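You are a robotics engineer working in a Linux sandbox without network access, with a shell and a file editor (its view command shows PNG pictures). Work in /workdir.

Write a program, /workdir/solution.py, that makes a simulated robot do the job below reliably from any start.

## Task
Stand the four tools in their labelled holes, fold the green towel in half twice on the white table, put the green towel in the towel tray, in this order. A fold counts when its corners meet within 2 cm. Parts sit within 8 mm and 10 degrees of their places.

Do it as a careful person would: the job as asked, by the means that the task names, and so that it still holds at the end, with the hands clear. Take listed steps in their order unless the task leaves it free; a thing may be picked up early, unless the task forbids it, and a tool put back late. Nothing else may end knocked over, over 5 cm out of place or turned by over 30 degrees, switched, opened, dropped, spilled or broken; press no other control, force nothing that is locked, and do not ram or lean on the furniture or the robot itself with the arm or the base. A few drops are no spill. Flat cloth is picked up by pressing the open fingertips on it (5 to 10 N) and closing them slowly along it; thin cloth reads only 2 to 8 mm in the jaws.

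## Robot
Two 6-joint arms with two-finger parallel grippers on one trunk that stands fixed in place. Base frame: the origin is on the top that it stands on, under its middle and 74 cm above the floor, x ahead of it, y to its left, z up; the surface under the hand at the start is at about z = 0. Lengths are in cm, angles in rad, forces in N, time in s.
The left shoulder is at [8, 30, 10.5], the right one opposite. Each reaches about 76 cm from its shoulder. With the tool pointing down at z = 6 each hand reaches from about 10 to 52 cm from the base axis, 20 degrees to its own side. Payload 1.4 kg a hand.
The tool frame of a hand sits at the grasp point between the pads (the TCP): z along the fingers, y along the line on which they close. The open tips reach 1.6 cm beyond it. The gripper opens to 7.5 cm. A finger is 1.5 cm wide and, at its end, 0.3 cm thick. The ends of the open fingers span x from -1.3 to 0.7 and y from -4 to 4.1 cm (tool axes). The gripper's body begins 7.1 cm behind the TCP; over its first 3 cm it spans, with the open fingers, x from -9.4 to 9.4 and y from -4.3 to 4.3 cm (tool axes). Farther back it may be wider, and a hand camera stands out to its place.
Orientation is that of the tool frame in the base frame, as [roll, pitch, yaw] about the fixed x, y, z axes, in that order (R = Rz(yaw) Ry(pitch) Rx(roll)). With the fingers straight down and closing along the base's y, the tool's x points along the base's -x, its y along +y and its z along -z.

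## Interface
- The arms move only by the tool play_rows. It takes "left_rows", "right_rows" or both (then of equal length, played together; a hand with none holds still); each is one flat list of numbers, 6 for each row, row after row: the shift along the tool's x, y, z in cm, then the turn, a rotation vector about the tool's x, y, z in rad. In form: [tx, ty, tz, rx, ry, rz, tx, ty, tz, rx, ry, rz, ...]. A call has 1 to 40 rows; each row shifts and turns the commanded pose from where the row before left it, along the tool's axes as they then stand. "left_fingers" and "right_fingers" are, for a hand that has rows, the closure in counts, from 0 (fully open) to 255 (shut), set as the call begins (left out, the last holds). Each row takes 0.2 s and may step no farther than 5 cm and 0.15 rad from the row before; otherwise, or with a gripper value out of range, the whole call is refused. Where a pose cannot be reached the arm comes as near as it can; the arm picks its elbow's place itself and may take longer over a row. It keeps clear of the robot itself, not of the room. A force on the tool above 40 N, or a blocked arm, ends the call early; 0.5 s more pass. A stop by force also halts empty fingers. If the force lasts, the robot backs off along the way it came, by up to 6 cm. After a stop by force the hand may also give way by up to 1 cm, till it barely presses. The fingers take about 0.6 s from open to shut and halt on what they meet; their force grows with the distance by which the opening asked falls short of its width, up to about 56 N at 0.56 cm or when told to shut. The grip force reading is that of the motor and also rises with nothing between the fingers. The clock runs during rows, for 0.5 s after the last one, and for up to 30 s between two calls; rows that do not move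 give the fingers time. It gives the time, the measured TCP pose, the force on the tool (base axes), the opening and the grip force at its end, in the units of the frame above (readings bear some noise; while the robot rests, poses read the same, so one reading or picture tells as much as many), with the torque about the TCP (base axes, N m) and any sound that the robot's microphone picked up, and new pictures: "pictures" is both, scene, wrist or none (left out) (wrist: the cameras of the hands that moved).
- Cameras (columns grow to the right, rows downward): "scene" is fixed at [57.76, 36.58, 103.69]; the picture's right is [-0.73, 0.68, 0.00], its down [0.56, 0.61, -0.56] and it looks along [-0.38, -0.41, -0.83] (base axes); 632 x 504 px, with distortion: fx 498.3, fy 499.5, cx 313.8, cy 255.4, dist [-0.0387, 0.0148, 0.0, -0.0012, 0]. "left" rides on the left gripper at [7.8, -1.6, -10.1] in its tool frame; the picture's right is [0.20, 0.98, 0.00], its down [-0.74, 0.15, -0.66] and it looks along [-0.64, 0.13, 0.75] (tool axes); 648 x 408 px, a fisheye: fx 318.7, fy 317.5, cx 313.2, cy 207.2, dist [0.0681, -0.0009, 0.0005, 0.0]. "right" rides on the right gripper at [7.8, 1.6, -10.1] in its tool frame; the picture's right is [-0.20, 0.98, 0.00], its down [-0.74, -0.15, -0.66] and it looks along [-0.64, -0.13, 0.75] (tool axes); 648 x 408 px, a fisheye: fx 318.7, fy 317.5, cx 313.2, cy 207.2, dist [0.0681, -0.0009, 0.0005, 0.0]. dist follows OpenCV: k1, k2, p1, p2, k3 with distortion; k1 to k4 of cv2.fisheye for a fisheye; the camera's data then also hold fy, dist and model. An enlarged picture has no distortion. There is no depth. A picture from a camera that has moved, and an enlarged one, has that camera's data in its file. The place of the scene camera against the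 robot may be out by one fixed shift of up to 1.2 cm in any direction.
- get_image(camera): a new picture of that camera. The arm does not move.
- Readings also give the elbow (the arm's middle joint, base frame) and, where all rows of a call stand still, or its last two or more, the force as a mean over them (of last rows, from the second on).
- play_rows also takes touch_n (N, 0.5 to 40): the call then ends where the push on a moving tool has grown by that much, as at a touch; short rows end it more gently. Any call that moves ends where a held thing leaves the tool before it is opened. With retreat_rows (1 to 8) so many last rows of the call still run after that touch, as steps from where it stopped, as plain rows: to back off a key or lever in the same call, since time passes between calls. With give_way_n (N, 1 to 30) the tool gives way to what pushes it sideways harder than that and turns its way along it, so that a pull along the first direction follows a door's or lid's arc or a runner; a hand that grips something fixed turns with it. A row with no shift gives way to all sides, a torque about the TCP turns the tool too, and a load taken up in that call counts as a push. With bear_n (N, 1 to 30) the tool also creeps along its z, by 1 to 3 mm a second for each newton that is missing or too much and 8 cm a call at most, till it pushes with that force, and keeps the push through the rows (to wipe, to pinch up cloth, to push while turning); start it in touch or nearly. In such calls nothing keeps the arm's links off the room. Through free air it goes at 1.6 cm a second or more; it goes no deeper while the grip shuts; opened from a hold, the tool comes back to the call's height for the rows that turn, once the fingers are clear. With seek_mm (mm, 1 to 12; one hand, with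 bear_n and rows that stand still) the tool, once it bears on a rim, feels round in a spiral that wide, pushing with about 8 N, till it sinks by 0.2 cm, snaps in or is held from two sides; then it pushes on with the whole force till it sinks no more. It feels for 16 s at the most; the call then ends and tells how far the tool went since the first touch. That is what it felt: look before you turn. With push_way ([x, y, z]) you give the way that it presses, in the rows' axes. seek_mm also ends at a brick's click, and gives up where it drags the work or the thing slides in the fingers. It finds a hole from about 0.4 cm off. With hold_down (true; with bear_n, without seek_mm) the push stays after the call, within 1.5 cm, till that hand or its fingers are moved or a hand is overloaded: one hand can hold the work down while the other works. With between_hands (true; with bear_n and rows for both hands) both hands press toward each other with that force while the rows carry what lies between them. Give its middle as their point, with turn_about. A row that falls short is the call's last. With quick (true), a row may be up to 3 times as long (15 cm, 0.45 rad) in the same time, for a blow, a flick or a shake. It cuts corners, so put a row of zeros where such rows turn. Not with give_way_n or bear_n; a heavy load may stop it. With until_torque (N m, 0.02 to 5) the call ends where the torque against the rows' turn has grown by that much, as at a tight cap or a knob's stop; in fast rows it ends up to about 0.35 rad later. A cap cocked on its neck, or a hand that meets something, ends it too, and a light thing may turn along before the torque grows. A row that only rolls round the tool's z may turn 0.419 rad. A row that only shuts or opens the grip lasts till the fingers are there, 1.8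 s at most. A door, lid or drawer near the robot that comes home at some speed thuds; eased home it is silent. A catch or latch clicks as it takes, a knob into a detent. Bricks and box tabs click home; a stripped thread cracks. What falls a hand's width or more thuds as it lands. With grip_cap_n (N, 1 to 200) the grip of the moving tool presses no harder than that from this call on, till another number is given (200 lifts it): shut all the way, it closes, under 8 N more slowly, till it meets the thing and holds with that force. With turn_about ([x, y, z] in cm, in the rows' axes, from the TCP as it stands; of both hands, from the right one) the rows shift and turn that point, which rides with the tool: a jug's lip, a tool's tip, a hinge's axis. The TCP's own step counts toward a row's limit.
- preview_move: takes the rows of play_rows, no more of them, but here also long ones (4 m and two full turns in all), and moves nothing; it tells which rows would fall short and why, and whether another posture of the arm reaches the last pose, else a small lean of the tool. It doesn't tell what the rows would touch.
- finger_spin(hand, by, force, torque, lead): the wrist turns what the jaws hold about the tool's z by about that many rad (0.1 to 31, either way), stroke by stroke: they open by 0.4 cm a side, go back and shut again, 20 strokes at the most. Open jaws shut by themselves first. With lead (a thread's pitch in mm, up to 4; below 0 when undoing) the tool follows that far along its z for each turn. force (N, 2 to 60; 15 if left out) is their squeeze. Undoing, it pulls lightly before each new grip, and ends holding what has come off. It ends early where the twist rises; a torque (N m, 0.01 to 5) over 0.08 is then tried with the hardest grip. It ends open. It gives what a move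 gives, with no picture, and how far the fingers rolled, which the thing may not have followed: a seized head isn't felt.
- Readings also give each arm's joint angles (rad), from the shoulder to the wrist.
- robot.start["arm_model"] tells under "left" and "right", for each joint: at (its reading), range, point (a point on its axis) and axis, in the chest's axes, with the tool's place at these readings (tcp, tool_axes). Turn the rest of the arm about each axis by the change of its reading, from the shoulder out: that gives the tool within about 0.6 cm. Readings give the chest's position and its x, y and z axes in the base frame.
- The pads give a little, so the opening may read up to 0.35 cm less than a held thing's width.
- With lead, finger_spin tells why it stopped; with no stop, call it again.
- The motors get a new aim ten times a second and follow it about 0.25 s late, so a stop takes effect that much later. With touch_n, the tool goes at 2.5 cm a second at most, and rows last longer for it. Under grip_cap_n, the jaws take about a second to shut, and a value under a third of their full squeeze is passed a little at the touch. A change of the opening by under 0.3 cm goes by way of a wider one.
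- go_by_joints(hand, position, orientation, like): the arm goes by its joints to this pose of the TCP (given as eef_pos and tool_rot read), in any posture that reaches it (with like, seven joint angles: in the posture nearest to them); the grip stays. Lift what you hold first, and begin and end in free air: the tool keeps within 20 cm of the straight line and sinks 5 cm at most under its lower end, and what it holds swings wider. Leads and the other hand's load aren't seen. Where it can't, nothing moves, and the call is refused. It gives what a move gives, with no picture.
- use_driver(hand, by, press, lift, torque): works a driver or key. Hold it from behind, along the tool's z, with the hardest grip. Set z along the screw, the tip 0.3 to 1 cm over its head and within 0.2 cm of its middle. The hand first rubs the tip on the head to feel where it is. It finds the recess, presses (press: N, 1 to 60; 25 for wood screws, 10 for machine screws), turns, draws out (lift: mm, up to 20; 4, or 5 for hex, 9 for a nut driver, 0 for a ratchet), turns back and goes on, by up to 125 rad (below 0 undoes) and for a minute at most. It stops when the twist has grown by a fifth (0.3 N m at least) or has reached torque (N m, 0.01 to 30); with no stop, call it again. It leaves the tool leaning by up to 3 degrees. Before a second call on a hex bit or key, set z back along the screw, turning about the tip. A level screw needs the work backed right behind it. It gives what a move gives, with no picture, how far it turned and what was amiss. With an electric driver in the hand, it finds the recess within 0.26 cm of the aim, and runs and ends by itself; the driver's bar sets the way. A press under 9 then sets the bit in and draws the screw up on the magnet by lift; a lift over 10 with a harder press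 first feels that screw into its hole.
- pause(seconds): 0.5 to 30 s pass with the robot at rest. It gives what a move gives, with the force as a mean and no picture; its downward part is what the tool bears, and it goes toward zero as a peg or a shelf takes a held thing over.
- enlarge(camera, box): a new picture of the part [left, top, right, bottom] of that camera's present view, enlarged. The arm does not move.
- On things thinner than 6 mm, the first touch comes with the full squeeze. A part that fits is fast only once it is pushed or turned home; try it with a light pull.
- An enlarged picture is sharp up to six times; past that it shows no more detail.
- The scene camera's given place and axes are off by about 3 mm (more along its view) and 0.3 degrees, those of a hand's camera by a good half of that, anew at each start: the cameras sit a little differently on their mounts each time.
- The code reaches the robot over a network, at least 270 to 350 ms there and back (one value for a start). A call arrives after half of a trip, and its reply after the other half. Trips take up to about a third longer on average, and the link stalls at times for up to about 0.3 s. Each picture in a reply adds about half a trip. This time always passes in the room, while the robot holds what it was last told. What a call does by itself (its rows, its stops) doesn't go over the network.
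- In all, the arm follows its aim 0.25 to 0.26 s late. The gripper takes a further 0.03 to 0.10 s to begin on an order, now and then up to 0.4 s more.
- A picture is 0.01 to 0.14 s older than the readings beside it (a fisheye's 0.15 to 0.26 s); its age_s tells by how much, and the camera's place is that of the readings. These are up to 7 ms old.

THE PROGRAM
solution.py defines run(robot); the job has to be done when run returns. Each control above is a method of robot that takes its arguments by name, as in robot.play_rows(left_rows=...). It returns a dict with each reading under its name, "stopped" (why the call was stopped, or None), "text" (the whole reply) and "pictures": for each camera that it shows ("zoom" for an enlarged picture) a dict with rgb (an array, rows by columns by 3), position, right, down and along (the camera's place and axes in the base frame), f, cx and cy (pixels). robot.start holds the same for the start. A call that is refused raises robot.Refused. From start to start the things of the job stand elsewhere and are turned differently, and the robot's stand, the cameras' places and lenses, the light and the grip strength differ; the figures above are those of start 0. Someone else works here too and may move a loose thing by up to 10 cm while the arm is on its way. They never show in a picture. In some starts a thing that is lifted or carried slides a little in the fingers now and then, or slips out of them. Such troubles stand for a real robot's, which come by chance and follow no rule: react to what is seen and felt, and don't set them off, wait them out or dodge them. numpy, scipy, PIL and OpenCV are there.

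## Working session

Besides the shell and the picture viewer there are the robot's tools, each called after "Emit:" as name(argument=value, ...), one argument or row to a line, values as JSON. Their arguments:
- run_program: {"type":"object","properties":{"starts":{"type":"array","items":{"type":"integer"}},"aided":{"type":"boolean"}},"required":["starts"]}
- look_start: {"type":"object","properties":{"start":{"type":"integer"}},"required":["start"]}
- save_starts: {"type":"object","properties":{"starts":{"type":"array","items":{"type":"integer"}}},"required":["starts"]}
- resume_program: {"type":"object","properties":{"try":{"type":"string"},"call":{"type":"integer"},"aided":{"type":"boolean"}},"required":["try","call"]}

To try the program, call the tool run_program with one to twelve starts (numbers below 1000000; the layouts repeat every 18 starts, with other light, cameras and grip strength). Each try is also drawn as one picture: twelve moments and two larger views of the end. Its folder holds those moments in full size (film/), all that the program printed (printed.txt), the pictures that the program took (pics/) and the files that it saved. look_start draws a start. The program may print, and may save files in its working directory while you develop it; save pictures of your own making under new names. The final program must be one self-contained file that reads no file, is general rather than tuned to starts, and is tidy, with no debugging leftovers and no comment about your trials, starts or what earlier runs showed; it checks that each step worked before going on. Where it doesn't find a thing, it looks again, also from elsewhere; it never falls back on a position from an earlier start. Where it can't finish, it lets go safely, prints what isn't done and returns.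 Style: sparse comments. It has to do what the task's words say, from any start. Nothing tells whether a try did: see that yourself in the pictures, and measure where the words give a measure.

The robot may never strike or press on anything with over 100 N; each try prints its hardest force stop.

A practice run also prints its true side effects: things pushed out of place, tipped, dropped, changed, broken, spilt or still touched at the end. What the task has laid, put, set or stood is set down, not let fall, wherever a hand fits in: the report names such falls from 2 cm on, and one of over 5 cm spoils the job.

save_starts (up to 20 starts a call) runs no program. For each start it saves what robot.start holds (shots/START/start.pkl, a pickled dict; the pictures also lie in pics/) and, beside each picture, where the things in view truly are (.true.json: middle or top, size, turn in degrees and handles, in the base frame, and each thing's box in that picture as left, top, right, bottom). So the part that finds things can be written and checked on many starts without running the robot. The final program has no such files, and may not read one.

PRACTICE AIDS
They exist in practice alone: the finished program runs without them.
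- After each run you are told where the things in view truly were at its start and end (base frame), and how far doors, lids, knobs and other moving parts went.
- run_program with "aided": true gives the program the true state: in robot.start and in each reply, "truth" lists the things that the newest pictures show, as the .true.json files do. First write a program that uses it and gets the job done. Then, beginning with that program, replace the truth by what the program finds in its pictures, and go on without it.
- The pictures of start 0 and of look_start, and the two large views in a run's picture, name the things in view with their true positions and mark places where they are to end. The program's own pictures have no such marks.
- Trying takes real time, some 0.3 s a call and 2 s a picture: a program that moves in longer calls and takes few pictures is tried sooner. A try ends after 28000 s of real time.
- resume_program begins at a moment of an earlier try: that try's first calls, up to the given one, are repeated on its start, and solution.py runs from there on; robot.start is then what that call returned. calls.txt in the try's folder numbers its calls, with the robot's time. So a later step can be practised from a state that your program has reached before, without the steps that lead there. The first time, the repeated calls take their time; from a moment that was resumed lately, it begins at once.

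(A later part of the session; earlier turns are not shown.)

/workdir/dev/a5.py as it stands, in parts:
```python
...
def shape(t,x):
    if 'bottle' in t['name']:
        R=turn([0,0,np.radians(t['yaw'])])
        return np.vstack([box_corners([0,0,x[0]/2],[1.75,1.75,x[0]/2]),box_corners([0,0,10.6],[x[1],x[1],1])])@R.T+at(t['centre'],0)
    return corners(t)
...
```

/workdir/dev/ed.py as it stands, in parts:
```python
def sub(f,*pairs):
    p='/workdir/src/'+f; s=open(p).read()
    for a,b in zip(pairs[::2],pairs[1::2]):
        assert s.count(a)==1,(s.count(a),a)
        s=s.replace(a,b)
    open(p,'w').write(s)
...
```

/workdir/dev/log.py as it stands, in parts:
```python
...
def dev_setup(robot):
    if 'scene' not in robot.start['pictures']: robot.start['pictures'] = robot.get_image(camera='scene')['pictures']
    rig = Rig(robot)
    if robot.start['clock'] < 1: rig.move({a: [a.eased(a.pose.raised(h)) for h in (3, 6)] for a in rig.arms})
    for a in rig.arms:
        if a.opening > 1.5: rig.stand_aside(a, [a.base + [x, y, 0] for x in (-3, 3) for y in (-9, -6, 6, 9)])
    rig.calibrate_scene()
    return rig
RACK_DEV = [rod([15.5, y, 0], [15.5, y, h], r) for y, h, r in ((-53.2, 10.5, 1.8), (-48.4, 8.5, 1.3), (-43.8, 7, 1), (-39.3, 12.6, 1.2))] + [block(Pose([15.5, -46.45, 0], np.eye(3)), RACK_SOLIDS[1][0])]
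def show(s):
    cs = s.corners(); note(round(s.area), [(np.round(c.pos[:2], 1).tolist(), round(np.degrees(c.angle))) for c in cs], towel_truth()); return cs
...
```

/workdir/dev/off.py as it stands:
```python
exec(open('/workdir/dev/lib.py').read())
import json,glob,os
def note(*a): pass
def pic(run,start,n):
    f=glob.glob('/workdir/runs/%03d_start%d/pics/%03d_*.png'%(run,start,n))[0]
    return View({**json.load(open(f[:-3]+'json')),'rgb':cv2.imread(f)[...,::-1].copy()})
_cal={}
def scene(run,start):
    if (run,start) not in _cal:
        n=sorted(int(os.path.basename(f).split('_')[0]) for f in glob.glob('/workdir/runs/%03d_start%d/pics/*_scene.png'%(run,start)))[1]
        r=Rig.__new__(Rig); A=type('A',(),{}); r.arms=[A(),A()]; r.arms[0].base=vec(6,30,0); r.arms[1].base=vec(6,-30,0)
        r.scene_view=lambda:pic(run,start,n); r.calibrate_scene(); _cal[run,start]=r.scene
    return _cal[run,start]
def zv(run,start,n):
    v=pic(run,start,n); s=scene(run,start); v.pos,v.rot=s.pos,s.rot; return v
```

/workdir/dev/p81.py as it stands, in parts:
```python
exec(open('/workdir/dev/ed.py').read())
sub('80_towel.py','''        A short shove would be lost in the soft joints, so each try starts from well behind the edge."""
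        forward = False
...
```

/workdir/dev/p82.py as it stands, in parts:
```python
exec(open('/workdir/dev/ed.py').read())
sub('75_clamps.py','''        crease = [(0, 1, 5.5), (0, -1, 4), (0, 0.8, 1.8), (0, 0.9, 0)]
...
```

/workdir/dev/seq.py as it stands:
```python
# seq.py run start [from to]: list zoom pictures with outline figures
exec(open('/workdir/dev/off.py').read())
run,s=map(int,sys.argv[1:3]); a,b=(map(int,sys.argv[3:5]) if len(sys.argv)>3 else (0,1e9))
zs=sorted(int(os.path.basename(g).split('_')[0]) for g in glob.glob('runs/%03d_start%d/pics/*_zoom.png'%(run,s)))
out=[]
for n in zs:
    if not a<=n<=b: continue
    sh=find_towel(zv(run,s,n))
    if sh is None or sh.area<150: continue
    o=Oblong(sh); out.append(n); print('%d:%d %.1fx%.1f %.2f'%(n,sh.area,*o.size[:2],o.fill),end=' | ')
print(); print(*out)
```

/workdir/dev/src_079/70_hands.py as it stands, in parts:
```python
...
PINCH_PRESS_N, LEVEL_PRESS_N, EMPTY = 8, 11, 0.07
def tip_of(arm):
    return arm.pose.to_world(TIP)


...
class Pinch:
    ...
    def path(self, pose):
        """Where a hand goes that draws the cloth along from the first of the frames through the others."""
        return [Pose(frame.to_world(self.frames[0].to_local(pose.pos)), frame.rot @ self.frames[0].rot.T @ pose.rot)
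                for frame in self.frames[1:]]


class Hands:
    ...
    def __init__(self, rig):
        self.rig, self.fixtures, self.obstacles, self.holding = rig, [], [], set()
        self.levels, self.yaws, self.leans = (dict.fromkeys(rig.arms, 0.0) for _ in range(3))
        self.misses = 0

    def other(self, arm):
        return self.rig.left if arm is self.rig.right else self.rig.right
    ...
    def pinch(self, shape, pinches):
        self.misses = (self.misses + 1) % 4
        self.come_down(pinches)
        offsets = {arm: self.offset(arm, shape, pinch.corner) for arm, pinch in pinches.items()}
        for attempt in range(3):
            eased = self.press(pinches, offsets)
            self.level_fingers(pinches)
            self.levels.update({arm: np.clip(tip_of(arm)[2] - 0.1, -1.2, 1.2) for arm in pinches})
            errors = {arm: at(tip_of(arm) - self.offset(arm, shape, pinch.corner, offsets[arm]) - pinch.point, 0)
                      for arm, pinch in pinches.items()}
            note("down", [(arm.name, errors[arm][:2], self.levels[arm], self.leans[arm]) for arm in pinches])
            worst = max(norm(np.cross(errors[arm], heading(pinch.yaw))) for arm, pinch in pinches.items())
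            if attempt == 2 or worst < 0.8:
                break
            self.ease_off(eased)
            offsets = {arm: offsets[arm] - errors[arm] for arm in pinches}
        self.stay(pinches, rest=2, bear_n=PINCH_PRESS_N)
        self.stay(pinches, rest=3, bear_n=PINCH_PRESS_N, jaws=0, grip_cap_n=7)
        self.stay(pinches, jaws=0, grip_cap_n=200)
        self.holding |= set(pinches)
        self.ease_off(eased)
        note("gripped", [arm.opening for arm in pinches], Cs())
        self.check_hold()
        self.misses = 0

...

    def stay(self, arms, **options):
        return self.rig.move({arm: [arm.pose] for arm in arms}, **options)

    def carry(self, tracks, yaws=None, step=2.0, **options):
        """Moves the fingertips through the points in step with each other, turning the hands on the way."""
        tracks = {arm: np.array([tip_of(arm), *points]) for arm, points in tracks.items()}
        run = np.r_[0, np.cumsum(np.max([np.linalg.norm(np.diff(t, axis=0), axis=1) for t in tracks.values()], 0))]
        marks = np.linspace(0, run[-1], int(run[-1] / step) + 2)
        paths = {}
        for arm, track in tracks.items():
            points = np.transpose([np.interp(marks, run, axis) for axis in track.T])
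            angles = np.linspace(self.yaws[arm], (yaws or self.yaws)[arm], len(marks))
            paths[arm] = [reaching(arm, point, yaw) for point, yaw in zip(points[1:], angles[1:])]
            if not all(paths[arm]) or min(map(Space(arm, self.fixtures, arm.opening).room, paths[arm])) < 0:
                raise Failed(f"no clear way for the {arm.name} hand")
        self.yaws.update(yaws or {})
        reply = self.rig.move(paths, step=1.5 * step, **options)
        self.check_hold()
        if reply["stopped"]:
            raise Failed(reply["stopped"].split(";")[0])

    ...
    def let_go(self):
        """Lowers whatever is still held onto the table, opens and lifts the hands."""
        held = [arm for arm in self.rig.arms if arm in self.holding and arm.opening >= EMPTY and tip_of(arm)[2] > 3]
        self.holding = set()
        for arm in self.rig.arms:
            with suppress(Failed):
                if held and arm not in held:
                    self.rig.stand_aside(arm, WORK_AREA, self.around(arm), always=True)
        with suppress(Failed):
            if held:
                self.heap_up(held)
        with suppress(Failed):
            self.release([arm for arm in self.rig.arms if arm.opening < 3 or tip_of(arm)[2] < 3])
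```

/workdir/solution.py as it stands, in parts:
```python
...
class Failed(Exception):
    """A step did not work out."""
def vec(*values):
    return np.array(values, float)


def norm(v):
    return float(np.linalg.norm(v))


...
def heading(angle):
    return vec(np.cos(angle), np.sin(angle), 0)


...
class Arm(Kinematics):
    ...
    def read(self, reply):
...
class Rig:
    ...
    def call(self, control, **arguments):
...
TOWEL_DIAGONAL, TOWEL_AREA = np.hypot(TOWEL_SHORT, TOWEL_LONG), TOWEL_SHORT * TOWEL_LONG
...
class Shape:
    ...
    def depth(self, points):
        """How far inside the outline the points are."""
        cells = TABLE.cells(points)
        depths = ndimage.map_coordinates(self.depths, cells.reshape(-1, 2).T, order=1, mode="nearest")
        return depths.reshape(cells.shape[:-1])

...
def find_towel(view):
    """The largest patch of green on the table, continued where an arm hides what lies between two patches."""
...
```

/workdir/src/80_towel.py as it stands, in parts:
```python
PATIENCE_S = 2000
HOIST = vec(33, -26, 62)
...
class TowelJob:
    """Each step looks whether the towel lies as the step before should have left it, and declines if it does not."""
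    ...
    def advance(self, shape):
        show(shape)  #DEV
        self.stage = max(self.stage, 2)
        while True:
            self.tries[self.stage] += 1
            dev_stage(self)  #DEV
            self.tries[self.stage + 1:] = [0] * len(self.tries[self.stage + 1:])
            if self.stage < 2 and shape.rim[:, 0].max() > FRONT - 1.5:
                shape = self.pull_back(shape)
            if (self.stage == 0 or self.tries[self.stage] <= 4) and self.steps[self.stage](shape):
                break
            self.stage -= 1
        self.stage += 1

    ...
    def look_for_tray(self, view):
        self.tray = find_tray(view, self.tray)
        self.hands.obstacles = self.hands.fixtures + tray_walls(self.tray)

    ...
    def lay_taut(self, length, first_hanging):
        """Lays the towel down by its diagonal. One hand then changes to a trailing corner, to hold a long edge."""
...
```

Emit:
run_program(
  starts=[149,150,151,152,153,154,155,156,157,158],
)

```text
start 149: the program ran to its end; ended at 974 s after 430 calls; force stops 0; side effects: none; picture: runs/080_start149/film.png
truly, at the start (base frame, cm): plate cleaner bottle middle [28.3, -34.4, 5.8], turned 105.0 degrees; bed glue tube middle [26.8, -28.8, 4.6], turned 83.0 degrees; nozzle needle tube middle [25.1, -40.9, 3.7], turned 64.0 degrees; nozzle brush middle [40.3, -41.1, 1.0], turned -110.0 degrees; green towel middle [26.6, -9.2, 1.6], its own corners [[21.3, -13.7, 0.1], [30.3, -19.5, 1.0], [28.5, 3.7, 0.1], [23.9, 1.1, 0.1]], 24% lying open; tray top [32.7, 21.3, 0.4], turned 97.0 degrees; towel tray middle [32.7, 21.3, 1.3], turned 97.0 degrees; red motor plug middle [35.3, 43.8, 0.6], turned -180.0 degrees; blue motor plug middle [40.0, 48.8, 0.6],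 turned -180.0 degrees; green motor plug middle [25.9, 44.8, 0.6], turned -180.0 degrees; yellow motor plug middle [30.6, 49.8, 0.6], turned -180.0 degrees
truly, at the end (base frame, cm): plate cleaner bottle middle [15.5, -53.4, 6.2], turned 47.0 degrees; bed glue tube middle [15.6, -48.4, 5.0], turned -28.0 degrees; nozzle needle tube middle [15.6, -43.9, 4.1], turned 27.0 degrees; nozzle brush middle [15.7, -39.3, 6.9], turned -19.0 degrees; green towel middle [32.1, 21.1, 0.8], its own corners [[42.6, 16.0, 0.5], [42.6, 16.0, 0.7], [42.4, 15.7, 0.7], [41.9, 15.2, 1.4]], 26% lying open; white table top [15.5, -14.0, 0.0], turned -90.0 degrees; tray top [32.7, 21.3, 0.4], turned 97.0 degrees; towel tray middle [32.7, 21.3, 1.3], turned 97.0 degrees; green motor plug middle [25.9, 44.8, 0.6], turned -180.0 degrees; red motor plug middle [35.3, 43.8, 0.6], turned -180.0 degrees; yellow motor plug middle [30.6, 49.8, 0.6], turned -180.0 degrees; blue motor plug middle [40.0, 48.8, 0.6], turned -180.0 degrees; wiring chart middle [-3.4, 66.0, 13.3], turned 90.0 degrees

start 150: the program ran to its end; ended at 1220 s after 524 calls; force stops 0; side effects: none; picture: runs/080_start150/film.png
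truly, at the start (base frame, cm): plate cleaner bottle middle [28.0, -38.0, 5.8], turned 69.0 degrees; bed glue tube middle [23.9, -26.7, 4.6], turned 115.0 degrees; nozzle needle tube middle [29.0, -44.7, 3.7], turned 59.0 degrees; nozzle brush middle [36.1, -51.3, 1.0], turned -88.0 degrees; green towel middle [26.6, -9.2, 1.6], its own corners [[21.3, -13.7, 0.1], [30.3, -19.5, 1.0], [28.5, 3.7, 0.1], [23.9, 1.1, 0.1]], 24% lying open; white table top [15.5, -14.0, 0.0], turned -90.0 degrees; tray top [32.5, 20.6, 0.4], turned 94.0 degrees; towel tray middle [32.5, 20.6, 1.3], turned 94.0 degrees; red motor plug middle [35.3, 43.8, 0.6], turned -180.0 degrees; blue motor plug middle [40.0, 48.8, 0.6], turned -180.0 degrees; green motor plug middle [25.9, 44.8, 0.6], turned -180.0 degrees; yellow motor plug middle [30.6, 49.8, 0.6], turned -180.0 degrees
truly, at the end (base frame, cm): plate cleaner bottle middle [15.4, -53.3, 6.2], turned 19.0 degrees; bed glue tube middle [15.6, -48.4, 5.0], turned 46.0 degrees; nozzle needle tube middle [15.5, -43.8, 4.1], turned 29.0 degrees; nozzle brush middle [15.5, -39.2, 6.9], turned -18.0 degrees; green towel middle [34.0, 19.0, 0.8], its own corners [[43.9, 13.0, 0.5], [44.1, 12.9, 0.7], [43.8, 12.8, 1.0], [43.6, 12.7, 1.2]], 25% lying open; white table top [15.5, -14.0, 0.0], turned -90.0 degrees; tray top [33.0, 19.7, 0.4], turned 93.0 degrees; green motor plug middle [25.9, 44.8, 0.6], turned -180.0 degrees; towel tray middle [33.0, 19.7, 1.3], turned 93.0 degrees; red motor plug middle [35.3, 43.8, 0.6], turned -180.0 degrees; yellow motor plug middle [30.6, 49.8, 0.6], turned -180.0 degrees; blue motor plug middle [40.0, 48.8, 0.6], turned -180.0 degrees; wiring chart middle [-3.4, 66.0, 13.3], turned 90.0 degrees
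Trying again: the right hand does not hold the towel

start 151: the program ran to its end; ended at 1002 s after 422 calls; force stops 0; side effects: none; picture: runs/080_start151/film.png
truly, at the start (base frame, cm): plate cleaner bottle middle [37.5, -31.1, 5.8], turned 72.0 degrees; bed glue tube middle [24.8, -28.8, 4.6], turned 71.0 degrees; nozzle needle tube middle [24.6, -46.6, 3.7], turned 96.0 degrees; nozzle brush middle [40.6, -48.8, 1.0], turned -93.0 degrees; green towel middle [26.6, -9.2, 1.6], its own corners [[21.3, -13.7, 0.1], [30.3, -19.5, 1.0], [28.5, 3.7, 0.1], [23.9, 1.1, 0.1]], 24% lying open; white table top [15.5, -14.0, 0.0], turned -90.0 degrees; tray top [27.2, 21.5, 0.4], turned 97.0 degrees; towel tray middle [27.2, 21.5, 1.3], turned 97.0 degrees; red motor plug middle [35.3, 43.8, 0.6], turned -180.0 degrees; blue motor plug middle [40.0, 48.8, 0.6], turned -180.0 degrees; green motor plug middle [25.9, 44.8, 0.6], turned -180.0 degrees; yellow motor plug middle [30.6, 49.8, 0.6], turned -180.0 degrees
truly, at the end (base frame, cm): plate cleaner bottle middle [15.5, -53.4, 6.2], turned 2.0 degrees; bed glue tube middle [15.4, -48.4, 5.0], turned 1.0 degrees; nozzle needle tube middle [15.5, -43.8, 4.1], turned 65.0 degrees; nozzle brush middle [15.6, -39.2, 6.9], turned -21.0 degrees; green towel middle [27.6, 21.6, 0.8], its own corners [[37.8, 16.4, 1.3], [37.9, 16.4, 1.0], [37.4, 15.8, 0.6], [37.5, 16.1, 0.5]], 26% lying open; white table top [15.5, -14.0, 0.0], turned -90.0 degrees; tray top [27.2, 21.5, 0.4], turned 97.0 degrees; towel tray middle [27.2, 21.5, 1.3], turned 97.0 degrees; green motor plug middle [25.9, 44.8, 0.6], turned -180.0 degrees; red motor plug middle [35.3, 43.8, 0.6], turned -180.0 degrees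; yellow motor plug middle [30.6, 49.8, 0.6], turned -180.0 degrees; blue motor plug middle [40.0, 48.8, 0.6], turned -180.0 degrees; wiring chart middle [-3.4, 66.0, 13.3], turned 90.0 degrees
Trying again: the brush is not in the fingers

start 152: the program ran to its end; ended at 997 s after 416 calls; force stops 0; side effects: none; picture: runs/080_start152/film.png
truly, at the start (base frame, cm): plate cleaner bottle middle [37.6, -27.2, 5.8], turned 119.0 degrees; bed glue tube middle [26.5, -30.3, 4.6], turned 78.0 degrees; nozzle needle tube middle [42.7, -36.2, 3.7], turned 59.0 degrees; nozzle brush middle [25.7, -58.2, 1.0], turned -77.0 degrees; green towel middle [26.6, -9.2, 1.6], its own corners [[21.3, -13.7, 0.1], [30.3, -19.5, 1.0], [28.5, 3.7, 0.1], [23.9, 1.1, 0.1]], 24% lying open; white table top [15.5, -14.0, 0.0], turned -90.0 degrees; tray top [33.0, 21.9, 0.4], turned 94.0 degrees; towel tray middle [33.0, 21.9, 1.3], turned 94.0 degrees; red motor plug middle [35.3, 43.8, 0.6], turned -180.0 degrees; blue motor plug middle [40.0, 48.8, 0.6], turned -180.0 degrees; green motor plug middle [25.9, 44.8, 0.6], turned -180.0 degrees; yellow motor plug middle [30.6, 49.8, 0.6], turned -180.0 degrees
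truly, at the end (base frame, cm): plate cleaner bottle middle [15.6, -53.2, 6.2], turned 49.0 degrees; bed glue tube middle [15.5, -48.4, 5.0], turned 17.0 degrees; nozzle needle tube middle [15.5, -43.8, 4.1], turned -2.0 degrees; nozzle brush middle [16.0, -39.1, 6.9], turned -18.0 degrees; green towel middle [34.1, 19.2, 1.2], its own corners [[43.8, 15.3, 0.9], [44.0, 15.2, 1.0], [43.7, 13.8, 0.6], [43.9, 14.0, 1.0]], 27% lying open; white table top [15.5, -14.0, 0.0], turned -90.0 degrees; tray top [33.2, 21.7, 0.4], turned 94.0 degrees; towel tray middle [33.2, 21.7, 1.3], turned 94.0 degrees; green motor plug middle [25.9, 44.8, 0.6], turned -180.0 degrees; red motor plug middle [35.3, 43.8, 0.6], turned -180.0 degrees; yellow motor plug middle [30.6, 49.8, 0.6], turned -180.0 degrees; wiring chart middle [-3.4, 66.0, 13.3], turned 90.0 degrees

start 153: the program ran to its end; ended at 1260 s after 476 calls; force stops 0; side effects: tw towel on the floor; picture: runs/080_start153/film.png
truly, at the start (base frame, cm): plate cleaner bottle middle [34.2, -31.4, 5.8], turned 68.0 degrees; bed glue tube middle [41.4, -32.8, 4.6], turned 80.0 degrees; nozzle needle tube middle [33.7, -38.6, 3.7], turned 81.0 degrees; nozzle brush middle [38.2, -50.8, 1.0], turned -93.0 degrees; green towel middle [26.6, -9.2, 1.6], its own corners [[21.3, -13.7, 0.1], [30.3, -19.5, 1.0], [28.5, 3.7, 0.1], [23.9, 1.1, 0.1]], 24% lying open; white table top [15.5, -14.0, 0.0], turned -90.0 degrees; tray top [33.7, 18.7, 0.4], turned 80.0 degrees; towel tray middle [33.7, 18.7, 1.3], turned 80.0 degrees; red motor plug middle [35.3, 43.8, 0.6], turned -180.0 degrees; blue motor plug middle [40.0, 48.8, 0.6], turned -180.0 degrees; green motor plug middle [25.9, 44.8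, 0.6], turned -180.0 degrees; yellow motor plug middle [30.6, 49.8, 0.6], turned -180.0 degrees
truly, at the end (base frame, cm): plate cleaner bottle middle [15.4, -53.4, 6.2], turned -3.0 degrees; bed glue tube middle [15.4, -48.3, 5.0], turned 19.0 degrees; nozzle needle tube middle [15.5, -43.8, 4.1], turned 41.0 degrees; nozzle brush middle [15.2, -39.5, 6.9], turned -22.0 degrees; green towel middle [53.0, -33.7, -72.1], its own corners [[56.5, -34.4, -73.9], [62.4, -20.3, -73.9], [49.8, -40.7, -73.9], [55.0, -43.8, -72.6]], 24% lying open; white table top [15.5, -14.0, 0.0], turned -90.0 degrees; tray top [33.7, 18.7, 0.4], turned 80.0 degrees; green motor plug middle [25.9, 44.8, 0.6], turned -180.0 degrees; towel tray middle [33.7, 18.7, 1.3], turned 80.0 degrees; red motor plug middle [35.3, 43.8, 0.6], turned -180.0 degrees; yellow motor plug middle [30.6, 49.8, 0.6], turned -180.0 degrees; blue motor plug middle [40.0, 48.8, 0.6], turned -180.0 degrees; wiring chart middle [-3.4, 66.0, 13.3], turned 90.0 degrees
Trying again: the towel is not to be seen
Trying again: the towel is not to be seen
Trying again: the towel is not to be seen
Trying again: the towel is not to be seen
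Trying again: the towel is not to be seen
Trying again: the towel is not to be seen
Trying again: the towel is not to be seen
Trying again: the towel is not to be seen
Trying again: the towel is not to be seen
Trying again: the towel is not to be seen
Trying again: the towel is not to be seen
Trying again: the towel is not to be seen
Not done: the towel is not folded twice
Not done: the folded towel is not in the tray

start 154: the program ran to its end; ended at 1247 s after 535 calls; force stops 0; side effects: none; picture: runs/080_start154/film.png
truly, at the start (base frame, cm): plate cleaner bottle middle [37.9, -27.9, 5.8], turned 121.0 degrees; bed glue tube middle [37.0, -39.8, 4.6], turned 82.0 degrees; nozzle needle tube middle [33.6, -35.2, 3.7], turned 78.0 degrees; nozzle brush middle [28.9, -53.0, 1.0], turned -109.0 degrees; green towel middle [26.6, -9.2, 1.6], its own corners [[21.3, -13.7, 0.1], [30.3, -19.5, 1.0], [28.5, 3.7, 0.1], [23.9, 1.1, 0.1]], 24% lying open; white table top [15.5, -14.0, 0.0], turned -90.0 degrees; tray top [31.5, 18.1, 0.4], turned 83.0 degrees; towel tray middle [31.5, 18.1, 1.3], turned 83.0 degrees; red motor plug middle [35.3, 43.8, 0.6], turned -180.0 degrees; blue motor plug middle [40.0, 48.8, 0.6], turned -180.0 degrees; green motor plug middle [25.9, 44.8, 0.6], turned -180.0 degrees; yellow motor plug middle [30.6, 49.8, 0.6], turned -180.0 degrees
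truly, at the end (base frame, cm): plate cleaner bottle middle [15.5, -53.4, 6.2], turned 47.0 degrees; bed glue tube middle [15.5, -48.3, 5.0], turned 31.0 degrees; nozzle needle tube middle [15.5, -43.9, 4.1], turned 28.0 degrees; nozzle brush middle [15.2, -39.6, 6.9], turned -20.0 degrees; green towel middle [31.3, 18.3, 0.8], its own corners [[40.3, 10.4, 1.1], [40.0, 10.5, 1.3], [39.8, 10.7, 0.7], [40.0, 10.7, 0.9]], 26% lying open; white table top [15.5, -14.0, 0.0], turned -90.0 degrees; tray top [31.5, 18.1, 0.4], turned 83.0 degrees; green motor plug middle [25.9, 44.8, 0.6], turned -180.0 degrees; red motor plug middle [35.3, 43.8, 0.6], turned -180.0 degrees; wiring chart middle [-3.4, 66.0, 13.3], turned 90.0 degrees; towel tray middle [31.5, 18.1, 1.3], turned 83.0 degrees

start 155: the program ran to its end; ended at 986 s after 430 calls; force stops 0; side effects: none; picture: runs/080_start155/film.png
truly, at the start (base frame, cm): plate cleaner bottle middle [26.9, -33.2, 5.8], turned 92.0 degrees; bed glue tube middle [44.4, -32.7, 4.6], turned 79.0 degrees; nozzle needle tube middle [27.9, -41.3, 3.7], turned 116.0 degrees; nozzle brush middle [40.1, -43.4, 1.0], turned -89.0 degrees; green towel middle [26.6, -9.2, 1.6], its own corners [[21.3, -13.7, 0.1], [30.3, -19.5, 1.0], [28.5, 3.7, 0.1], [23.9, 1.1, 0.1]], 24% lying open; tray top [27.2, 22.0, 0.4], turned 96.0 degrees; towel tray middle [27.2, 22.0, 1.3], turned 96.0 degrees; red motor plug middle [35.3, 43.8, 0.6], turned -180.0 degrees; blue motor plug middle [40.0, 48.8, 0.6], turned -180.0 degrees; green motor plug middle [25.9, 44.8, 0.6], turned -180.0 degrees; yellow motor plug middle [30.6, 49.8, 0.6], turned -180.0 degrees
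truly, at the end (base frame, cm): plate cleaner bottle middle [15.6, -53.3, 6.2], turned 32.0 degrees; bed glue tube middle [15.4, -48.4, 5.0], turned 19.0 degrees; nozzle needle tube middle [15.5, -43.7, 4.1], turned 76.0 degrees; nozzle brush middle [15.6, -39.4, 6.9], turned -18.0 degrees; green towel middle [28.6, 20.7, 0.8], its own corners [[38.6, 15.3, 0.5], [38.6, 15.2, 0.7], [38.8, 14.8, 1.2], [38.6, 14.5, 1.3]], 26% lying open; white table top [15.5, -14.0, 0.0], turned -90.0 degrees; tray top [27.6, 21.3, 0.4], turned 96.0 degrees; towel tray middle [27.6, 21.3, 1.3], turned 96.0 degrees; green motor plug middle [25.9, 44.8, 0.6], turned -180.0 degrees; red motor plug middle [35.3, 43.8, 0.6], turned -180.0 degrees; yellow motor plug middle [30.6, 49.8, 0.6], turned -180.0 degrees; blue motor plug middle [40.0, 48.8, 0.6], turned -180.0 degrees; wiring chart middle [-3.4, 66.0, 13.3], turned 90.0 degrees

start 156: the program ran to its end; ended at 865 s after 363 calls; force stops 0; side effects: none; picture: runs/080_start156/film.png
truly, at the start (base frame, cm): plate cleaner bottle middle [34.2, -33.8, 5.8], turned 108.0 degrees; bed glue tube middle [27.8, -39.8, 4.6], turned 67.0 degrees; nozzle needle tube middle [25.1, -47.4, 3.7], turned 95.0 degrees; nozzle brush middle [38.8, -44.0, 1.0], turned -125.0 degrees; green towel middle [26.6, -9.2, 1.6], its own corners [[21.3, -13.7, 0.1], [30.3, -19.5, 1.0], [28.5, 3.7, 0.1], [23.9, 1.1, 0.1]], 24% lying open; white table top [15.5, -14.0, 0.0], turned -90.0 degrees; tray top [29.1, 18.9, 0.4], turned 104.0 degrees; red motor plug middle [35.3, 43.8, 0.6], turned -180.0 degrees; towel tray middle [29.1, 18.9, 1.3], turned 104.0 degrees; blue motor plug middle [40.0, 48.8, 0.6], turned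 -180.0 degrees; green motor plug middle [25.9, 44.8, 0.6], turned -180.0 degrees; yellow motor plug middle [30.6, 49.8, 0.6], turned -180.0 degrees
truly, at the end (base frame, cm): plate cleaner bottle middle [15.5, -53.2, 6.2], turned 49.0 degrees; bed glue tube middle [15.4, -48.4, 5.0], turned 28.0 degrees; nozzle needle tube middle [15.4, -43.8, 4.1], turned 65.0 degrees; nozzle brush middle [15.6, -39.2, 6.9], turned -19.0 degrees; green towel middle [29.3, 18.3, 0.7], its own corners [[40.5, 15.2, 0.9], [40.2, 14.6, 1.3], [40.4, 14.7, 0.5], [40.6, 14.9, 0.6]], 26% lying open; white table top [15.5, -14.0, 0.0], turned -90.0 degrees; tray top [29.2, 18.7, 0.4], turned 104.0 degrees; towel tray middle [29.2, 18.7, 1.3], turned 104.0 degrees
Trying again: stopped in row 3 (right hand): the held thing left the tool

start 157: the program ran to its end; ended at 999 s after 414 calls; force stops 0; side effects: none; picture: runs/080_start157/film.png
truly, at the start (base frame, cm): plate cleaner bottle middle [29.2, -26.0, 5.8], turned 83.0 degrees; bed glue tube middle [26.4, -33.5, 4.6], turned 101.0 degrees; nozzle needle tube middle [34.9, -39.1, 3.7], turned 97.0 degrees; nozzle brush middle [30.4, -54.0, 1.0], turned -112.0 degrees; green towel middle [26.6, -9.2, 1.6], its own corners [[21.3, -13.7, 0.1], [30.3, -19.5, 1.0], [28.5, 3.7, 0.1], [23.9, 1.1, 0.1]], 24% lying open; white table top [15.5, -14.0, 0.0], turned -90.0 degrees; tray top [27.1, 22.9, 0.4], turned 88.0 degrees; towel tray middle [27.1, 22.9, 1.3], turned 88.0 degrees; red motor plug middle [35.3, 43.8, 0.6], turned -180.0 degrees; blue motor plug middle [40.0, 48.8, 0.6], turned -180.0 degrees; green motor plug middle [25.9, 44.8, 0.6], turned -180.0 degrees; yellow motor plug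 middle [30.6, 49.8, 0.6], turned -180.0 degrees
truly, at the end (base frame, cm): plate cleaner bottle middle [15.4, -53.2, 6.2], turned 3.0 degrees; bed glue tube middle [15.4, -48.4, 5.0], turned 51.0 degrees; nozzle needle tube middle [15.5, -43.9, 4.1], turned 47.0 degrees; nozzle brush middle [15.5, -39.2, 6.9], turned -20.0 degrees; green towel middle [28.0, 21.6, 0.8], its own corners [[38.4, 16.0, 1.0], [37.7, 15.8, 1.3], [37.8, 15.7, 0.5], [38.0, 15.4, 0.7]], 27% lying open; white table top [15.5, -14.0, 0.0], turned -90.0 degrees; tray top [27.5, 22.4, 0.4], turned 88.0 degrees; towel tray middle [27.5, 22.4, 1.3], turned 88.0 degrees; green motor plug middle [25.9, 44.8, 0.6], turned -180.0 degrees

start 158: the program ran to its end; ended at 989 s after 403 calls; force stops 0; side effects: none; picture: runs/080_start158/film.png
truly, at the start (base frame, cm): plate cleaner bottle middle [37.1, -25.9, 5.8], turned 52.0 degrees; bed glue tube middle [30.2, -39.2, 4.6], turned 114.0 degrees; nozzle needle tube middle [27.2, -45.1, 3.7], turned 86.0 degrees; nozzle brush middle [29.5, -51.6, 1.0], turned -87.0 degrees; green towel middle [26.6, -9.2, 1.6], its own corners [[21.3, -13.7, 0.1], [30.3, -19.5, 1.0], [28.5, 3.7, 0.1], [23.9, 1.1, 0.1]], 24% lying open; white table top [15.5, -14.0, 0.0], turned -90.0 degrees; tray top [32.7, 19.7, 0.4], turned 108.0 degrees; towel tray middle [32.7, 19.7, 1.3], turned 108.0 degrees; red motor plug middle [35.3, 43.8, 0.6], turned -180.0 degrees; blue motor plug middle [40.0, 48.8, 0.6], turned -180.0 degrees; green motor plug middle [25.9, 44.8, 0.6], turned -180.0 degrees; yellow motor plug middle [30.6, 49.8, 0.6], turned -180.0 degrees
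truly, at the end (base frame, cm): plate cleaner bottle middle [15.6, -53.3, 6.2], turned 130.0 degrees; bed glue tube middle [15.4, -48.4, 5.0], turned 74.0 degrees; nozzle needle tube middle [15.4, -43.9, 4.1], turned 56.0 degrees; nozzle brush middle [15.6, -39.4, 6.9], turned -19.0 degrees; green towel middle [32.4, 19.5, 0.8], its own corners [[43.6, 15.9, 1.3], [43.5, 15.8, 0.5], [43.1, 15.9, 1.4], [43.5, 17.4, 0.8]], 26% lying open; white table top [15.5, -14.0, 0.0], turned -90.0 degrees; tray top [32.7, 19.7, 0.4], turned 108.0 degrees; towel tray middle [32.7, 19.7, 1.3], turned 108.0 degrees; green motor plug middle [25.9, 44.8, 0.6], turned -180.0 degrees; red motor plug middle [35.3, 43.8, 0.6], turned -180.0 degrees; yellow motor plug middle [30.6, 49.8, 0.6], turned -180.0 degrees; blue motor plug middle [40.0, 48.8, 0.6], turned -180.0 degrees; wiring chart middle [-3.4, 66.0, 13.3], turned 90.0 degrees
Trying again: stopped in row 10 (right hand): the held thing left the tool
```

```bash
cd /workdir && python3 dev/pm.py 3 480 crop 80_149 z-1 80_150 z-1 80_151 z-1 80_152 z-1 80_154 z-1 80_155 z-1 80_156 z-1 80_157 z-1 80_158 z-1 && cp v/m.png v/m80.png; python3 dev/seq.py 80 153; ls runs/080_start153/pics/*.png | xargs -n1 basename | sed -n 20,60p | tr '\n' ' '; ls runs/080_start153/film
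```

```text
113:306 16.0x26.3 0.73 | 155:316 31.4x16.3 0.62 | 
113 155
082_zoom.png 086_right.png 088_right.png 099_right.png 109_right.png 112_scene.png 113_zoom.png 115_right.png 128_right.png 137_left.png 139_left.png 141_left.png 155_zoom.png 161_scene.png 164_scene.png 165_scene.png 167_left.png 169_left.png 171_left.png 174_left.png 177_right.png 180_right.png 182_right.png 184_right.png 186_right.png 189_right.png 191_right.png 193_scene.png 196_scene.png 197_scene.png 199_left.png 201_left.png 203_left.png 206_left.png 209_right.png 211_right.png 213_right.png 216_right.png 218_right.png 220_right.png 222_right.png 00_0s.png
01_102s.png
02_195s.png
03_402s.png
04_577s.png
05_691s.png
06_853s.png
07_949s.png
08_1031s.png
09_1112s.png
10_1179s.png
11_1260s.png
```

View /workdir/v/m80.png

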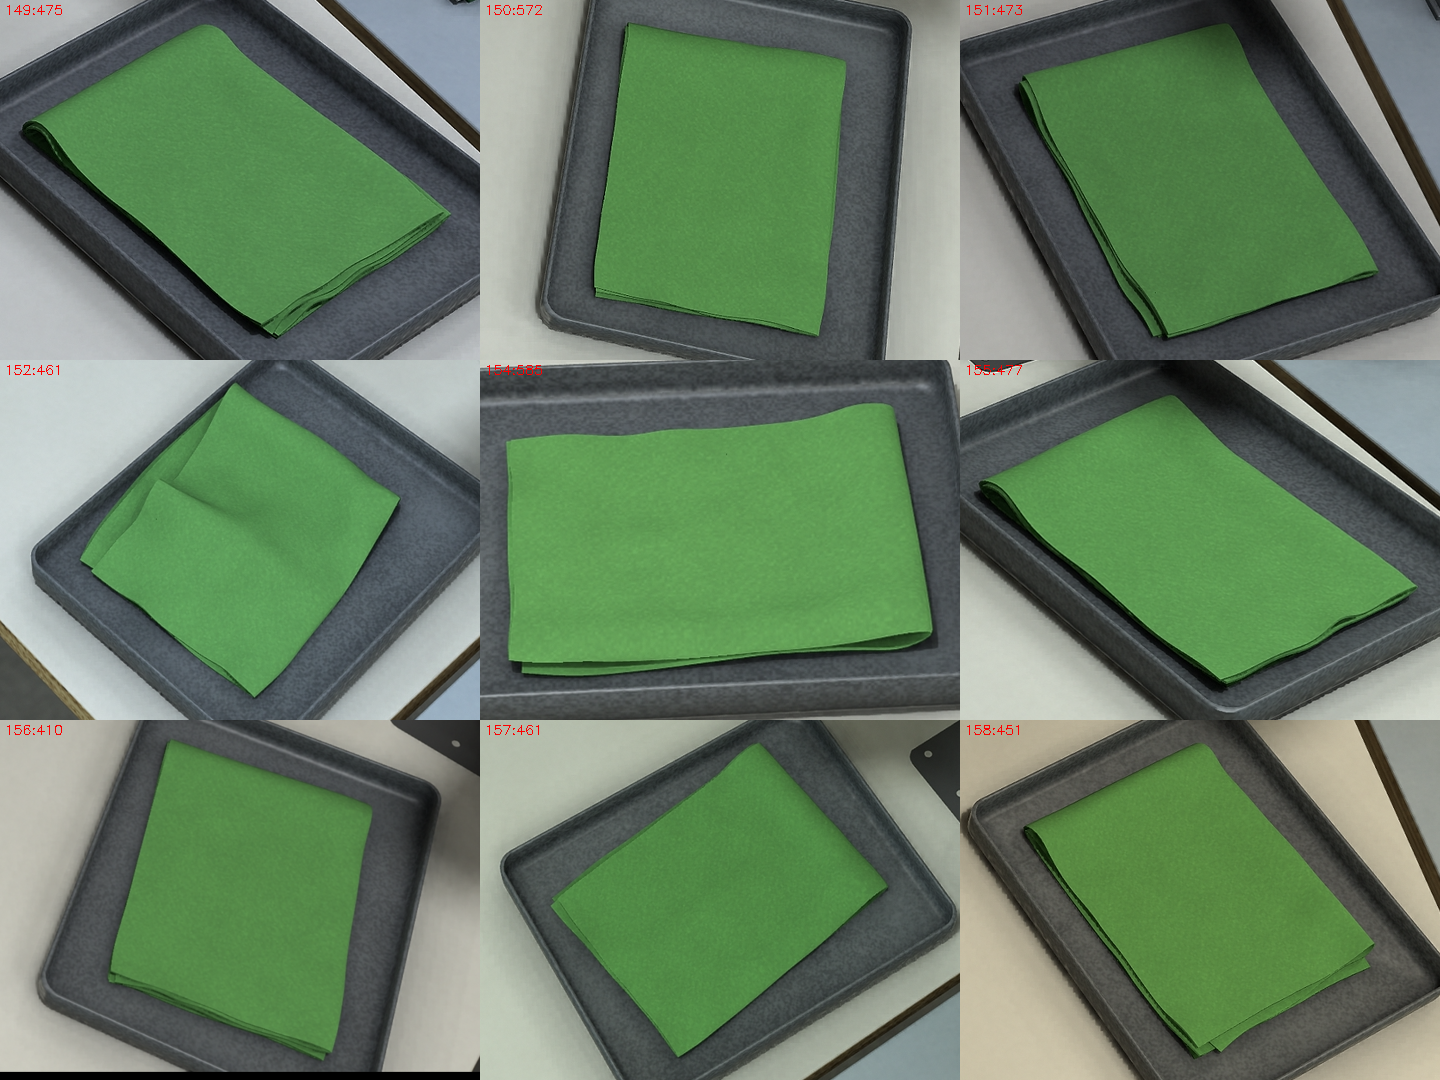

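View /workdir/runs/080_start153/film.png

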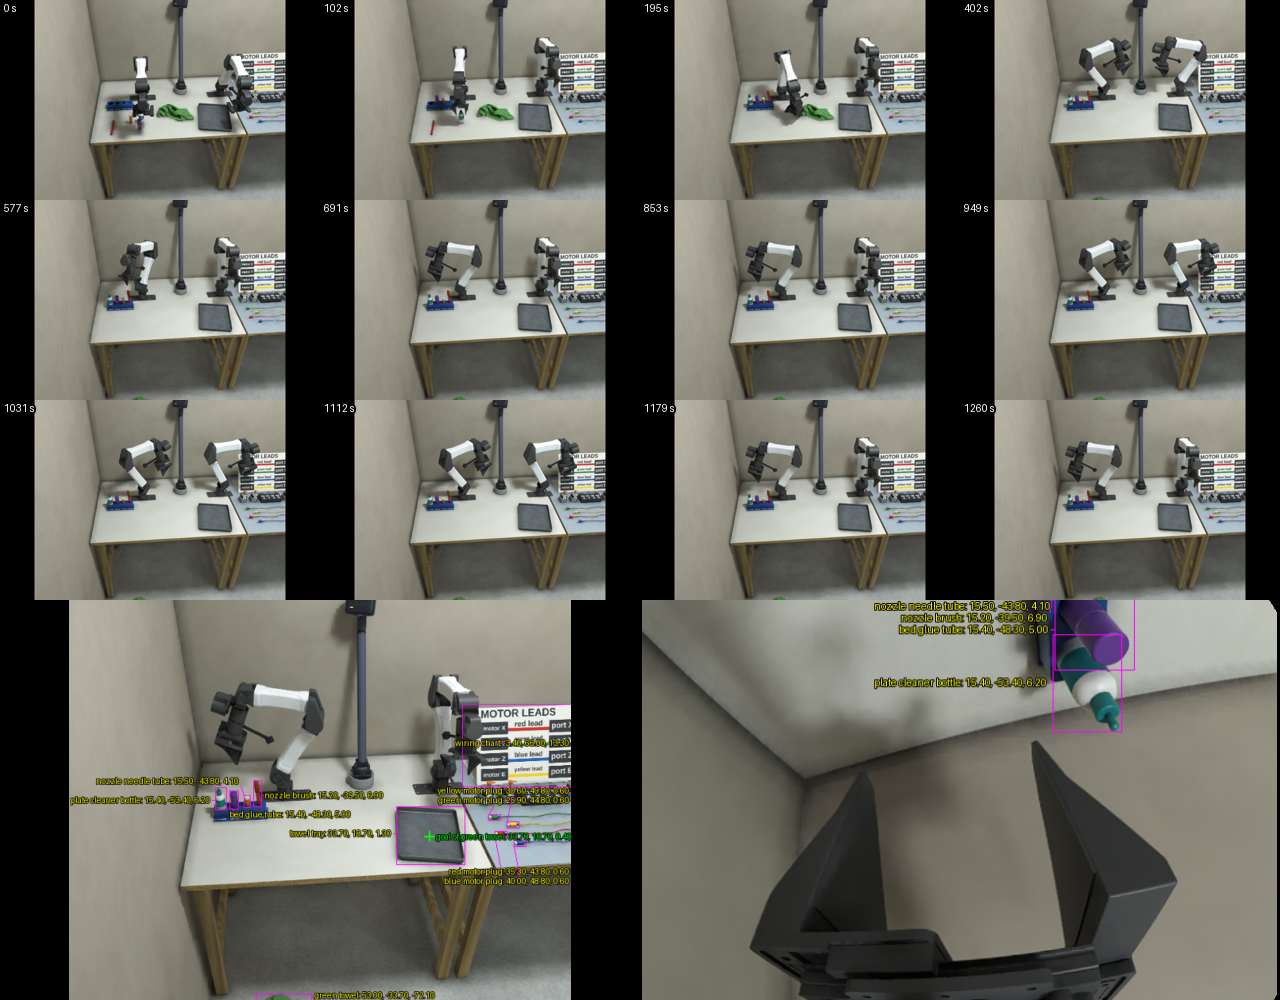

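```bash
cd /workdir && python3 dev/pm.py 3 533 full 80_153 128 137 139 141 155 161; sed -n 112,135p runs/080_start153/calls.txt | tr '\n' ';'
```

```text
112 235.2 s get_image;113 239.1 s play_rows;114 240.2 s play_rows;115 247.5 s play_rows;116 248.6 s play_rows;117 250.5 s play_rows;118 253.2 s play_rows;119 260.1 s play_rows;120 262.0 s play_rows;121 263.9 s play_rows;122 265.5 s play_rows;123 273.5 s play_rows;124 273.8 s enlarge;125 275.8 s play_rows;126 277.2 s play_rows;127 281.8 s play_rows;128 284.8 s play_rows;129 285.1 s get_image;130 291.2 s play_rows;131 297.4 s play_rows;132 297.8 s get_image;133 299.9 s get_image;134 306.9 s play_rows;135 307.3 s get_image;
```

View /workdir/v/m.png

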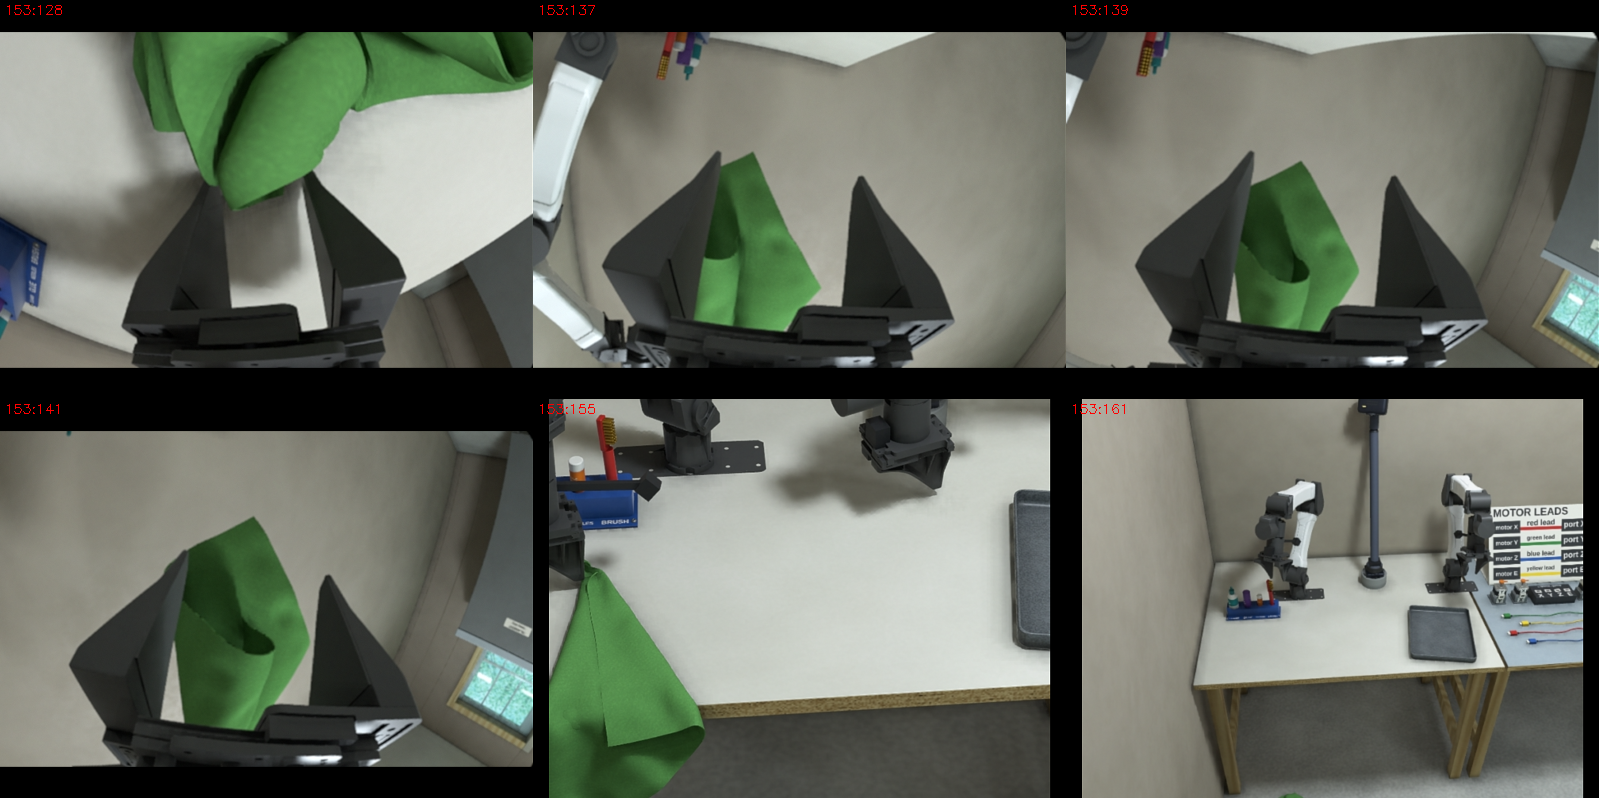

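```bash
cd /workdir && cp -r src dev/src_080 && cat > dev/p83.py <<'E'
exec(open('/workdir/dev/ed.py').read())
sub('70_hands.py','''        self.misses = 0

    def other''','''        self.misses, self.lifted = 0, False

    def other''','''        self.misses = (self.misses + 1) % 4
''','''        self.misses, self.lifted = (self.misses + 1) % 4, False
''','''        self.yaws.update(yaws or {})
''','''        self.yaws.update(yaws or {})
        self.lifted = True
''','''    def stay(self''','''    def check_in_sight(self, shape):
        """Thin cloth reads almost like none in the jaws, so the picture has to show it near each hand as well."""
        lost = {arm for arm in self.holding if shape.depth(tip_of(arm)) < -TOWEL_DIAGONAL / 2}
        self.holding -= lost
        if lost:
            raise Failed("the towel has slipped out of a hand")

    def stay(self''','arm.opening >= EMPTY and tip_of(arm)[2] > 3]','arm.opening >= EMPTY and self.lifted]')
sub('80_towel.py','''        show(shape)  #DEV
        held = {''','''        show(shape)  #DEV
        hands.check_in_sight(shape)
        held = {''','PATIENCE_S = 2000','PATIENCE_S = 6000')
E
python3 dev/p83.py; cat > dev/t_lost.py <<'E'
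exec(open('/workdir/dev/off.py').read())
from multiprocessing import Pool
def job(d):
    run,s=int(d[5:8]),int(d[14:]); out=[]
    P=sorted((int(os.path.basename(g).split('_')[0]),os.path.basename(g).split('_')[1][0]) for g in glob.glob(d+'/pics/*.png'))
    for a,b,c in zip(P,P[1:],P[2:]):
        if (a[1],b[1],c[1])==('l','l','z'):
            sh=find_towel(pic(run,s,c[0]))
            if sh: out.append((s,c[0],round(float(sh.depth(vec(16,1,1.5))),1),round(float(sh.depth(vec(16,1,1.5)+45*heading(-1.27))),1)))
    return out
with Pool(2) as p: r=sum(p.map(job,sorted(glob.glob('runs/07[0139]_start1??')+glob.glob('runs/080_*')),1),[])
print(len(r)); print(sorted(r,key=lambda x:x[2])[:10]); print(sorted(r,key=lambda x:x[3])[:10])
E
python3 dev/t_lost.py; sed -n 26,45p dev/log.py; sed -n '/^_run/,$p' dev/*tail*.py 2>/dev/null | head -5; cat > dev/e30.py <<'E'
VERBOSE = 0
PATIENCE_S = 400
def run(robot):
    rig = dev_setup(robot); J = TowelJob(rig); H = J.hands
    print('openings', [[round(a.opening, 2) for a in rig.arms] for _ in range(5) if rig.call('pause', seconds=0.5)])
    survey, advance = J.survey, J.advance
    def first(_):
        J.survey, J.advance = survey, advance
        J.look_for_tray(rig.scene)
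        H.holding, H.lifted, H.yaws = set(rig.arms), True, dict.fromkeys(rig.arms, -1.27)
        H.carry = lambda *a, **k: None; H.tighten = lambda m: norm(tip_of(rig.right) - tip_of(rig.left))
        try: J.lay_taut(44, True)
        finally: del H.carry, H.tighten
    J.survey, J.advance = (lambda: None), first
    J.run(RACK_DEV)
    print('stage', J.stage, rig.clock)
E
python3 build.py final; awk 'length>120' solution.py; cp solution.py dev/final_081.py; diff dev/final_080.py solution.py; python3 build.py dev dev/e30.py
```

```text
135
[(153, 155, -43.6, 0.7), (128, 569, -14.7, -1.0), (128, 615, -7.9, 1.0), (128, 733, -5.7, 0.9), (134, 584, -4.9, -4.9), (146, 1170, -4.9, -6.2), (134, 841, -4.8, -1.7), (128, 1004, -4.1, -0.8), (129, 783, -3.8, 1.0), (138, 147, -3.8, 1.0)]
[(148, 592, 0.8, -22.2), (128, 424, -3.4, -20.2), (110, 464, -0.8, -18.6), (129, 733, -0.5, -13.9), (132, 428, -1.8, -13.2), (146, 1323, -0.6, -8.6), (109, 478, -2.2, -8.0), (146, 1170, -4.9, -6.2), (134, 584, -4.9, -4.9), (134, 217, -2.8, -3.8)]
    t = TRUTH.get('green towel')
    return (t['own_corners'], t['lies_open'], t['top_z']) if t else None
def truth_of(tool):
    for k, t in TRUTH.items():
        if tool.name in k: return t['centre'], t['tilt'], t['foot_top_z'][0]
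def dev_setup(robot):
    if 'scene' not in robot.start['pictures']: robot.start['pictures'] = robot.get_image(camera='scene')['pictures']
    rig = Rig(robot)
    if robot.start['clock'] < 1: rig.move({a: [a.eased(a.pose.raised(h)) for h in (3, 6)] for a in rig.arms})
    for a in rig.arms:
        if a.opening > 1.5: rig.stand_aside(a, [a.base + [x, y, 0] for x in (-3, 3) for y in (-9, -6, 6, 9)])
    rig.calibrate_scene()
    return rig
RACK_DEV = [rod([15.5, y, 0], [15.5, y, h], r) for y, h, r in ((-53.2, 10.5, 1.8), (-48.4, 8.5, 1.3), (-43.8, 7, 1), (-39.3, 12.6, 1.2))] + [block(Pose([15.5, -46.45, 0], np.eye(3)), RACK_SOLIDS[1][0])]

def show(s):
    cs = s.corners(); note(round(s.area), [(np.round(c.pos[:2], 1).tolist(), round(np.degrees(c.angle))) for c in cs], towel_truth()); return cs
def dev_hands(rig):
    H = Hands(rig); H.obstacles = RACK_DEV
    for a in rig.arms: H.yaws[a] = a.joints[0] - a.joints[5]
1463c1463
<         self.misses = 0
---
>         self.misses, self.lifted = 0, False
1506c1506
<         self.misses = (self.misses + 1) % 4
---
>         self.misses, self.lifted = (self.misses + 1) % 4, False
1635a1636,1642
>     def check_in_sight(self, shape):
>         """Thin cloth reads almost like none in the jaws, so the picture has to show it near each hand as well."""
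>         lost = {arm for arm in self.holding if shape.depth(tip_of(arm)) < -TOWEL_DIAGONAL / 2}
>         self.holding -= lost
>         if lost:
>             raise Failed("the towel has slipped out of a hand")
> 
1651a1659
>         self.lifted = True
1689c1697
<         held = [arm for arm in self.rig.arms if arm in self.holding and arm.opening >= EMPTY and tip_of(arm)[2] > 3]
---
>         held = [arm for arm in self.rig.arms if arm in self.holding and arm.opening >= EMPTY and self.lifted]
1846c1854
< PATIENCE_S = 2000
---
> PATIENCE_S = 6000
1988a1997
>         hands.check_in_sight(shape)
```

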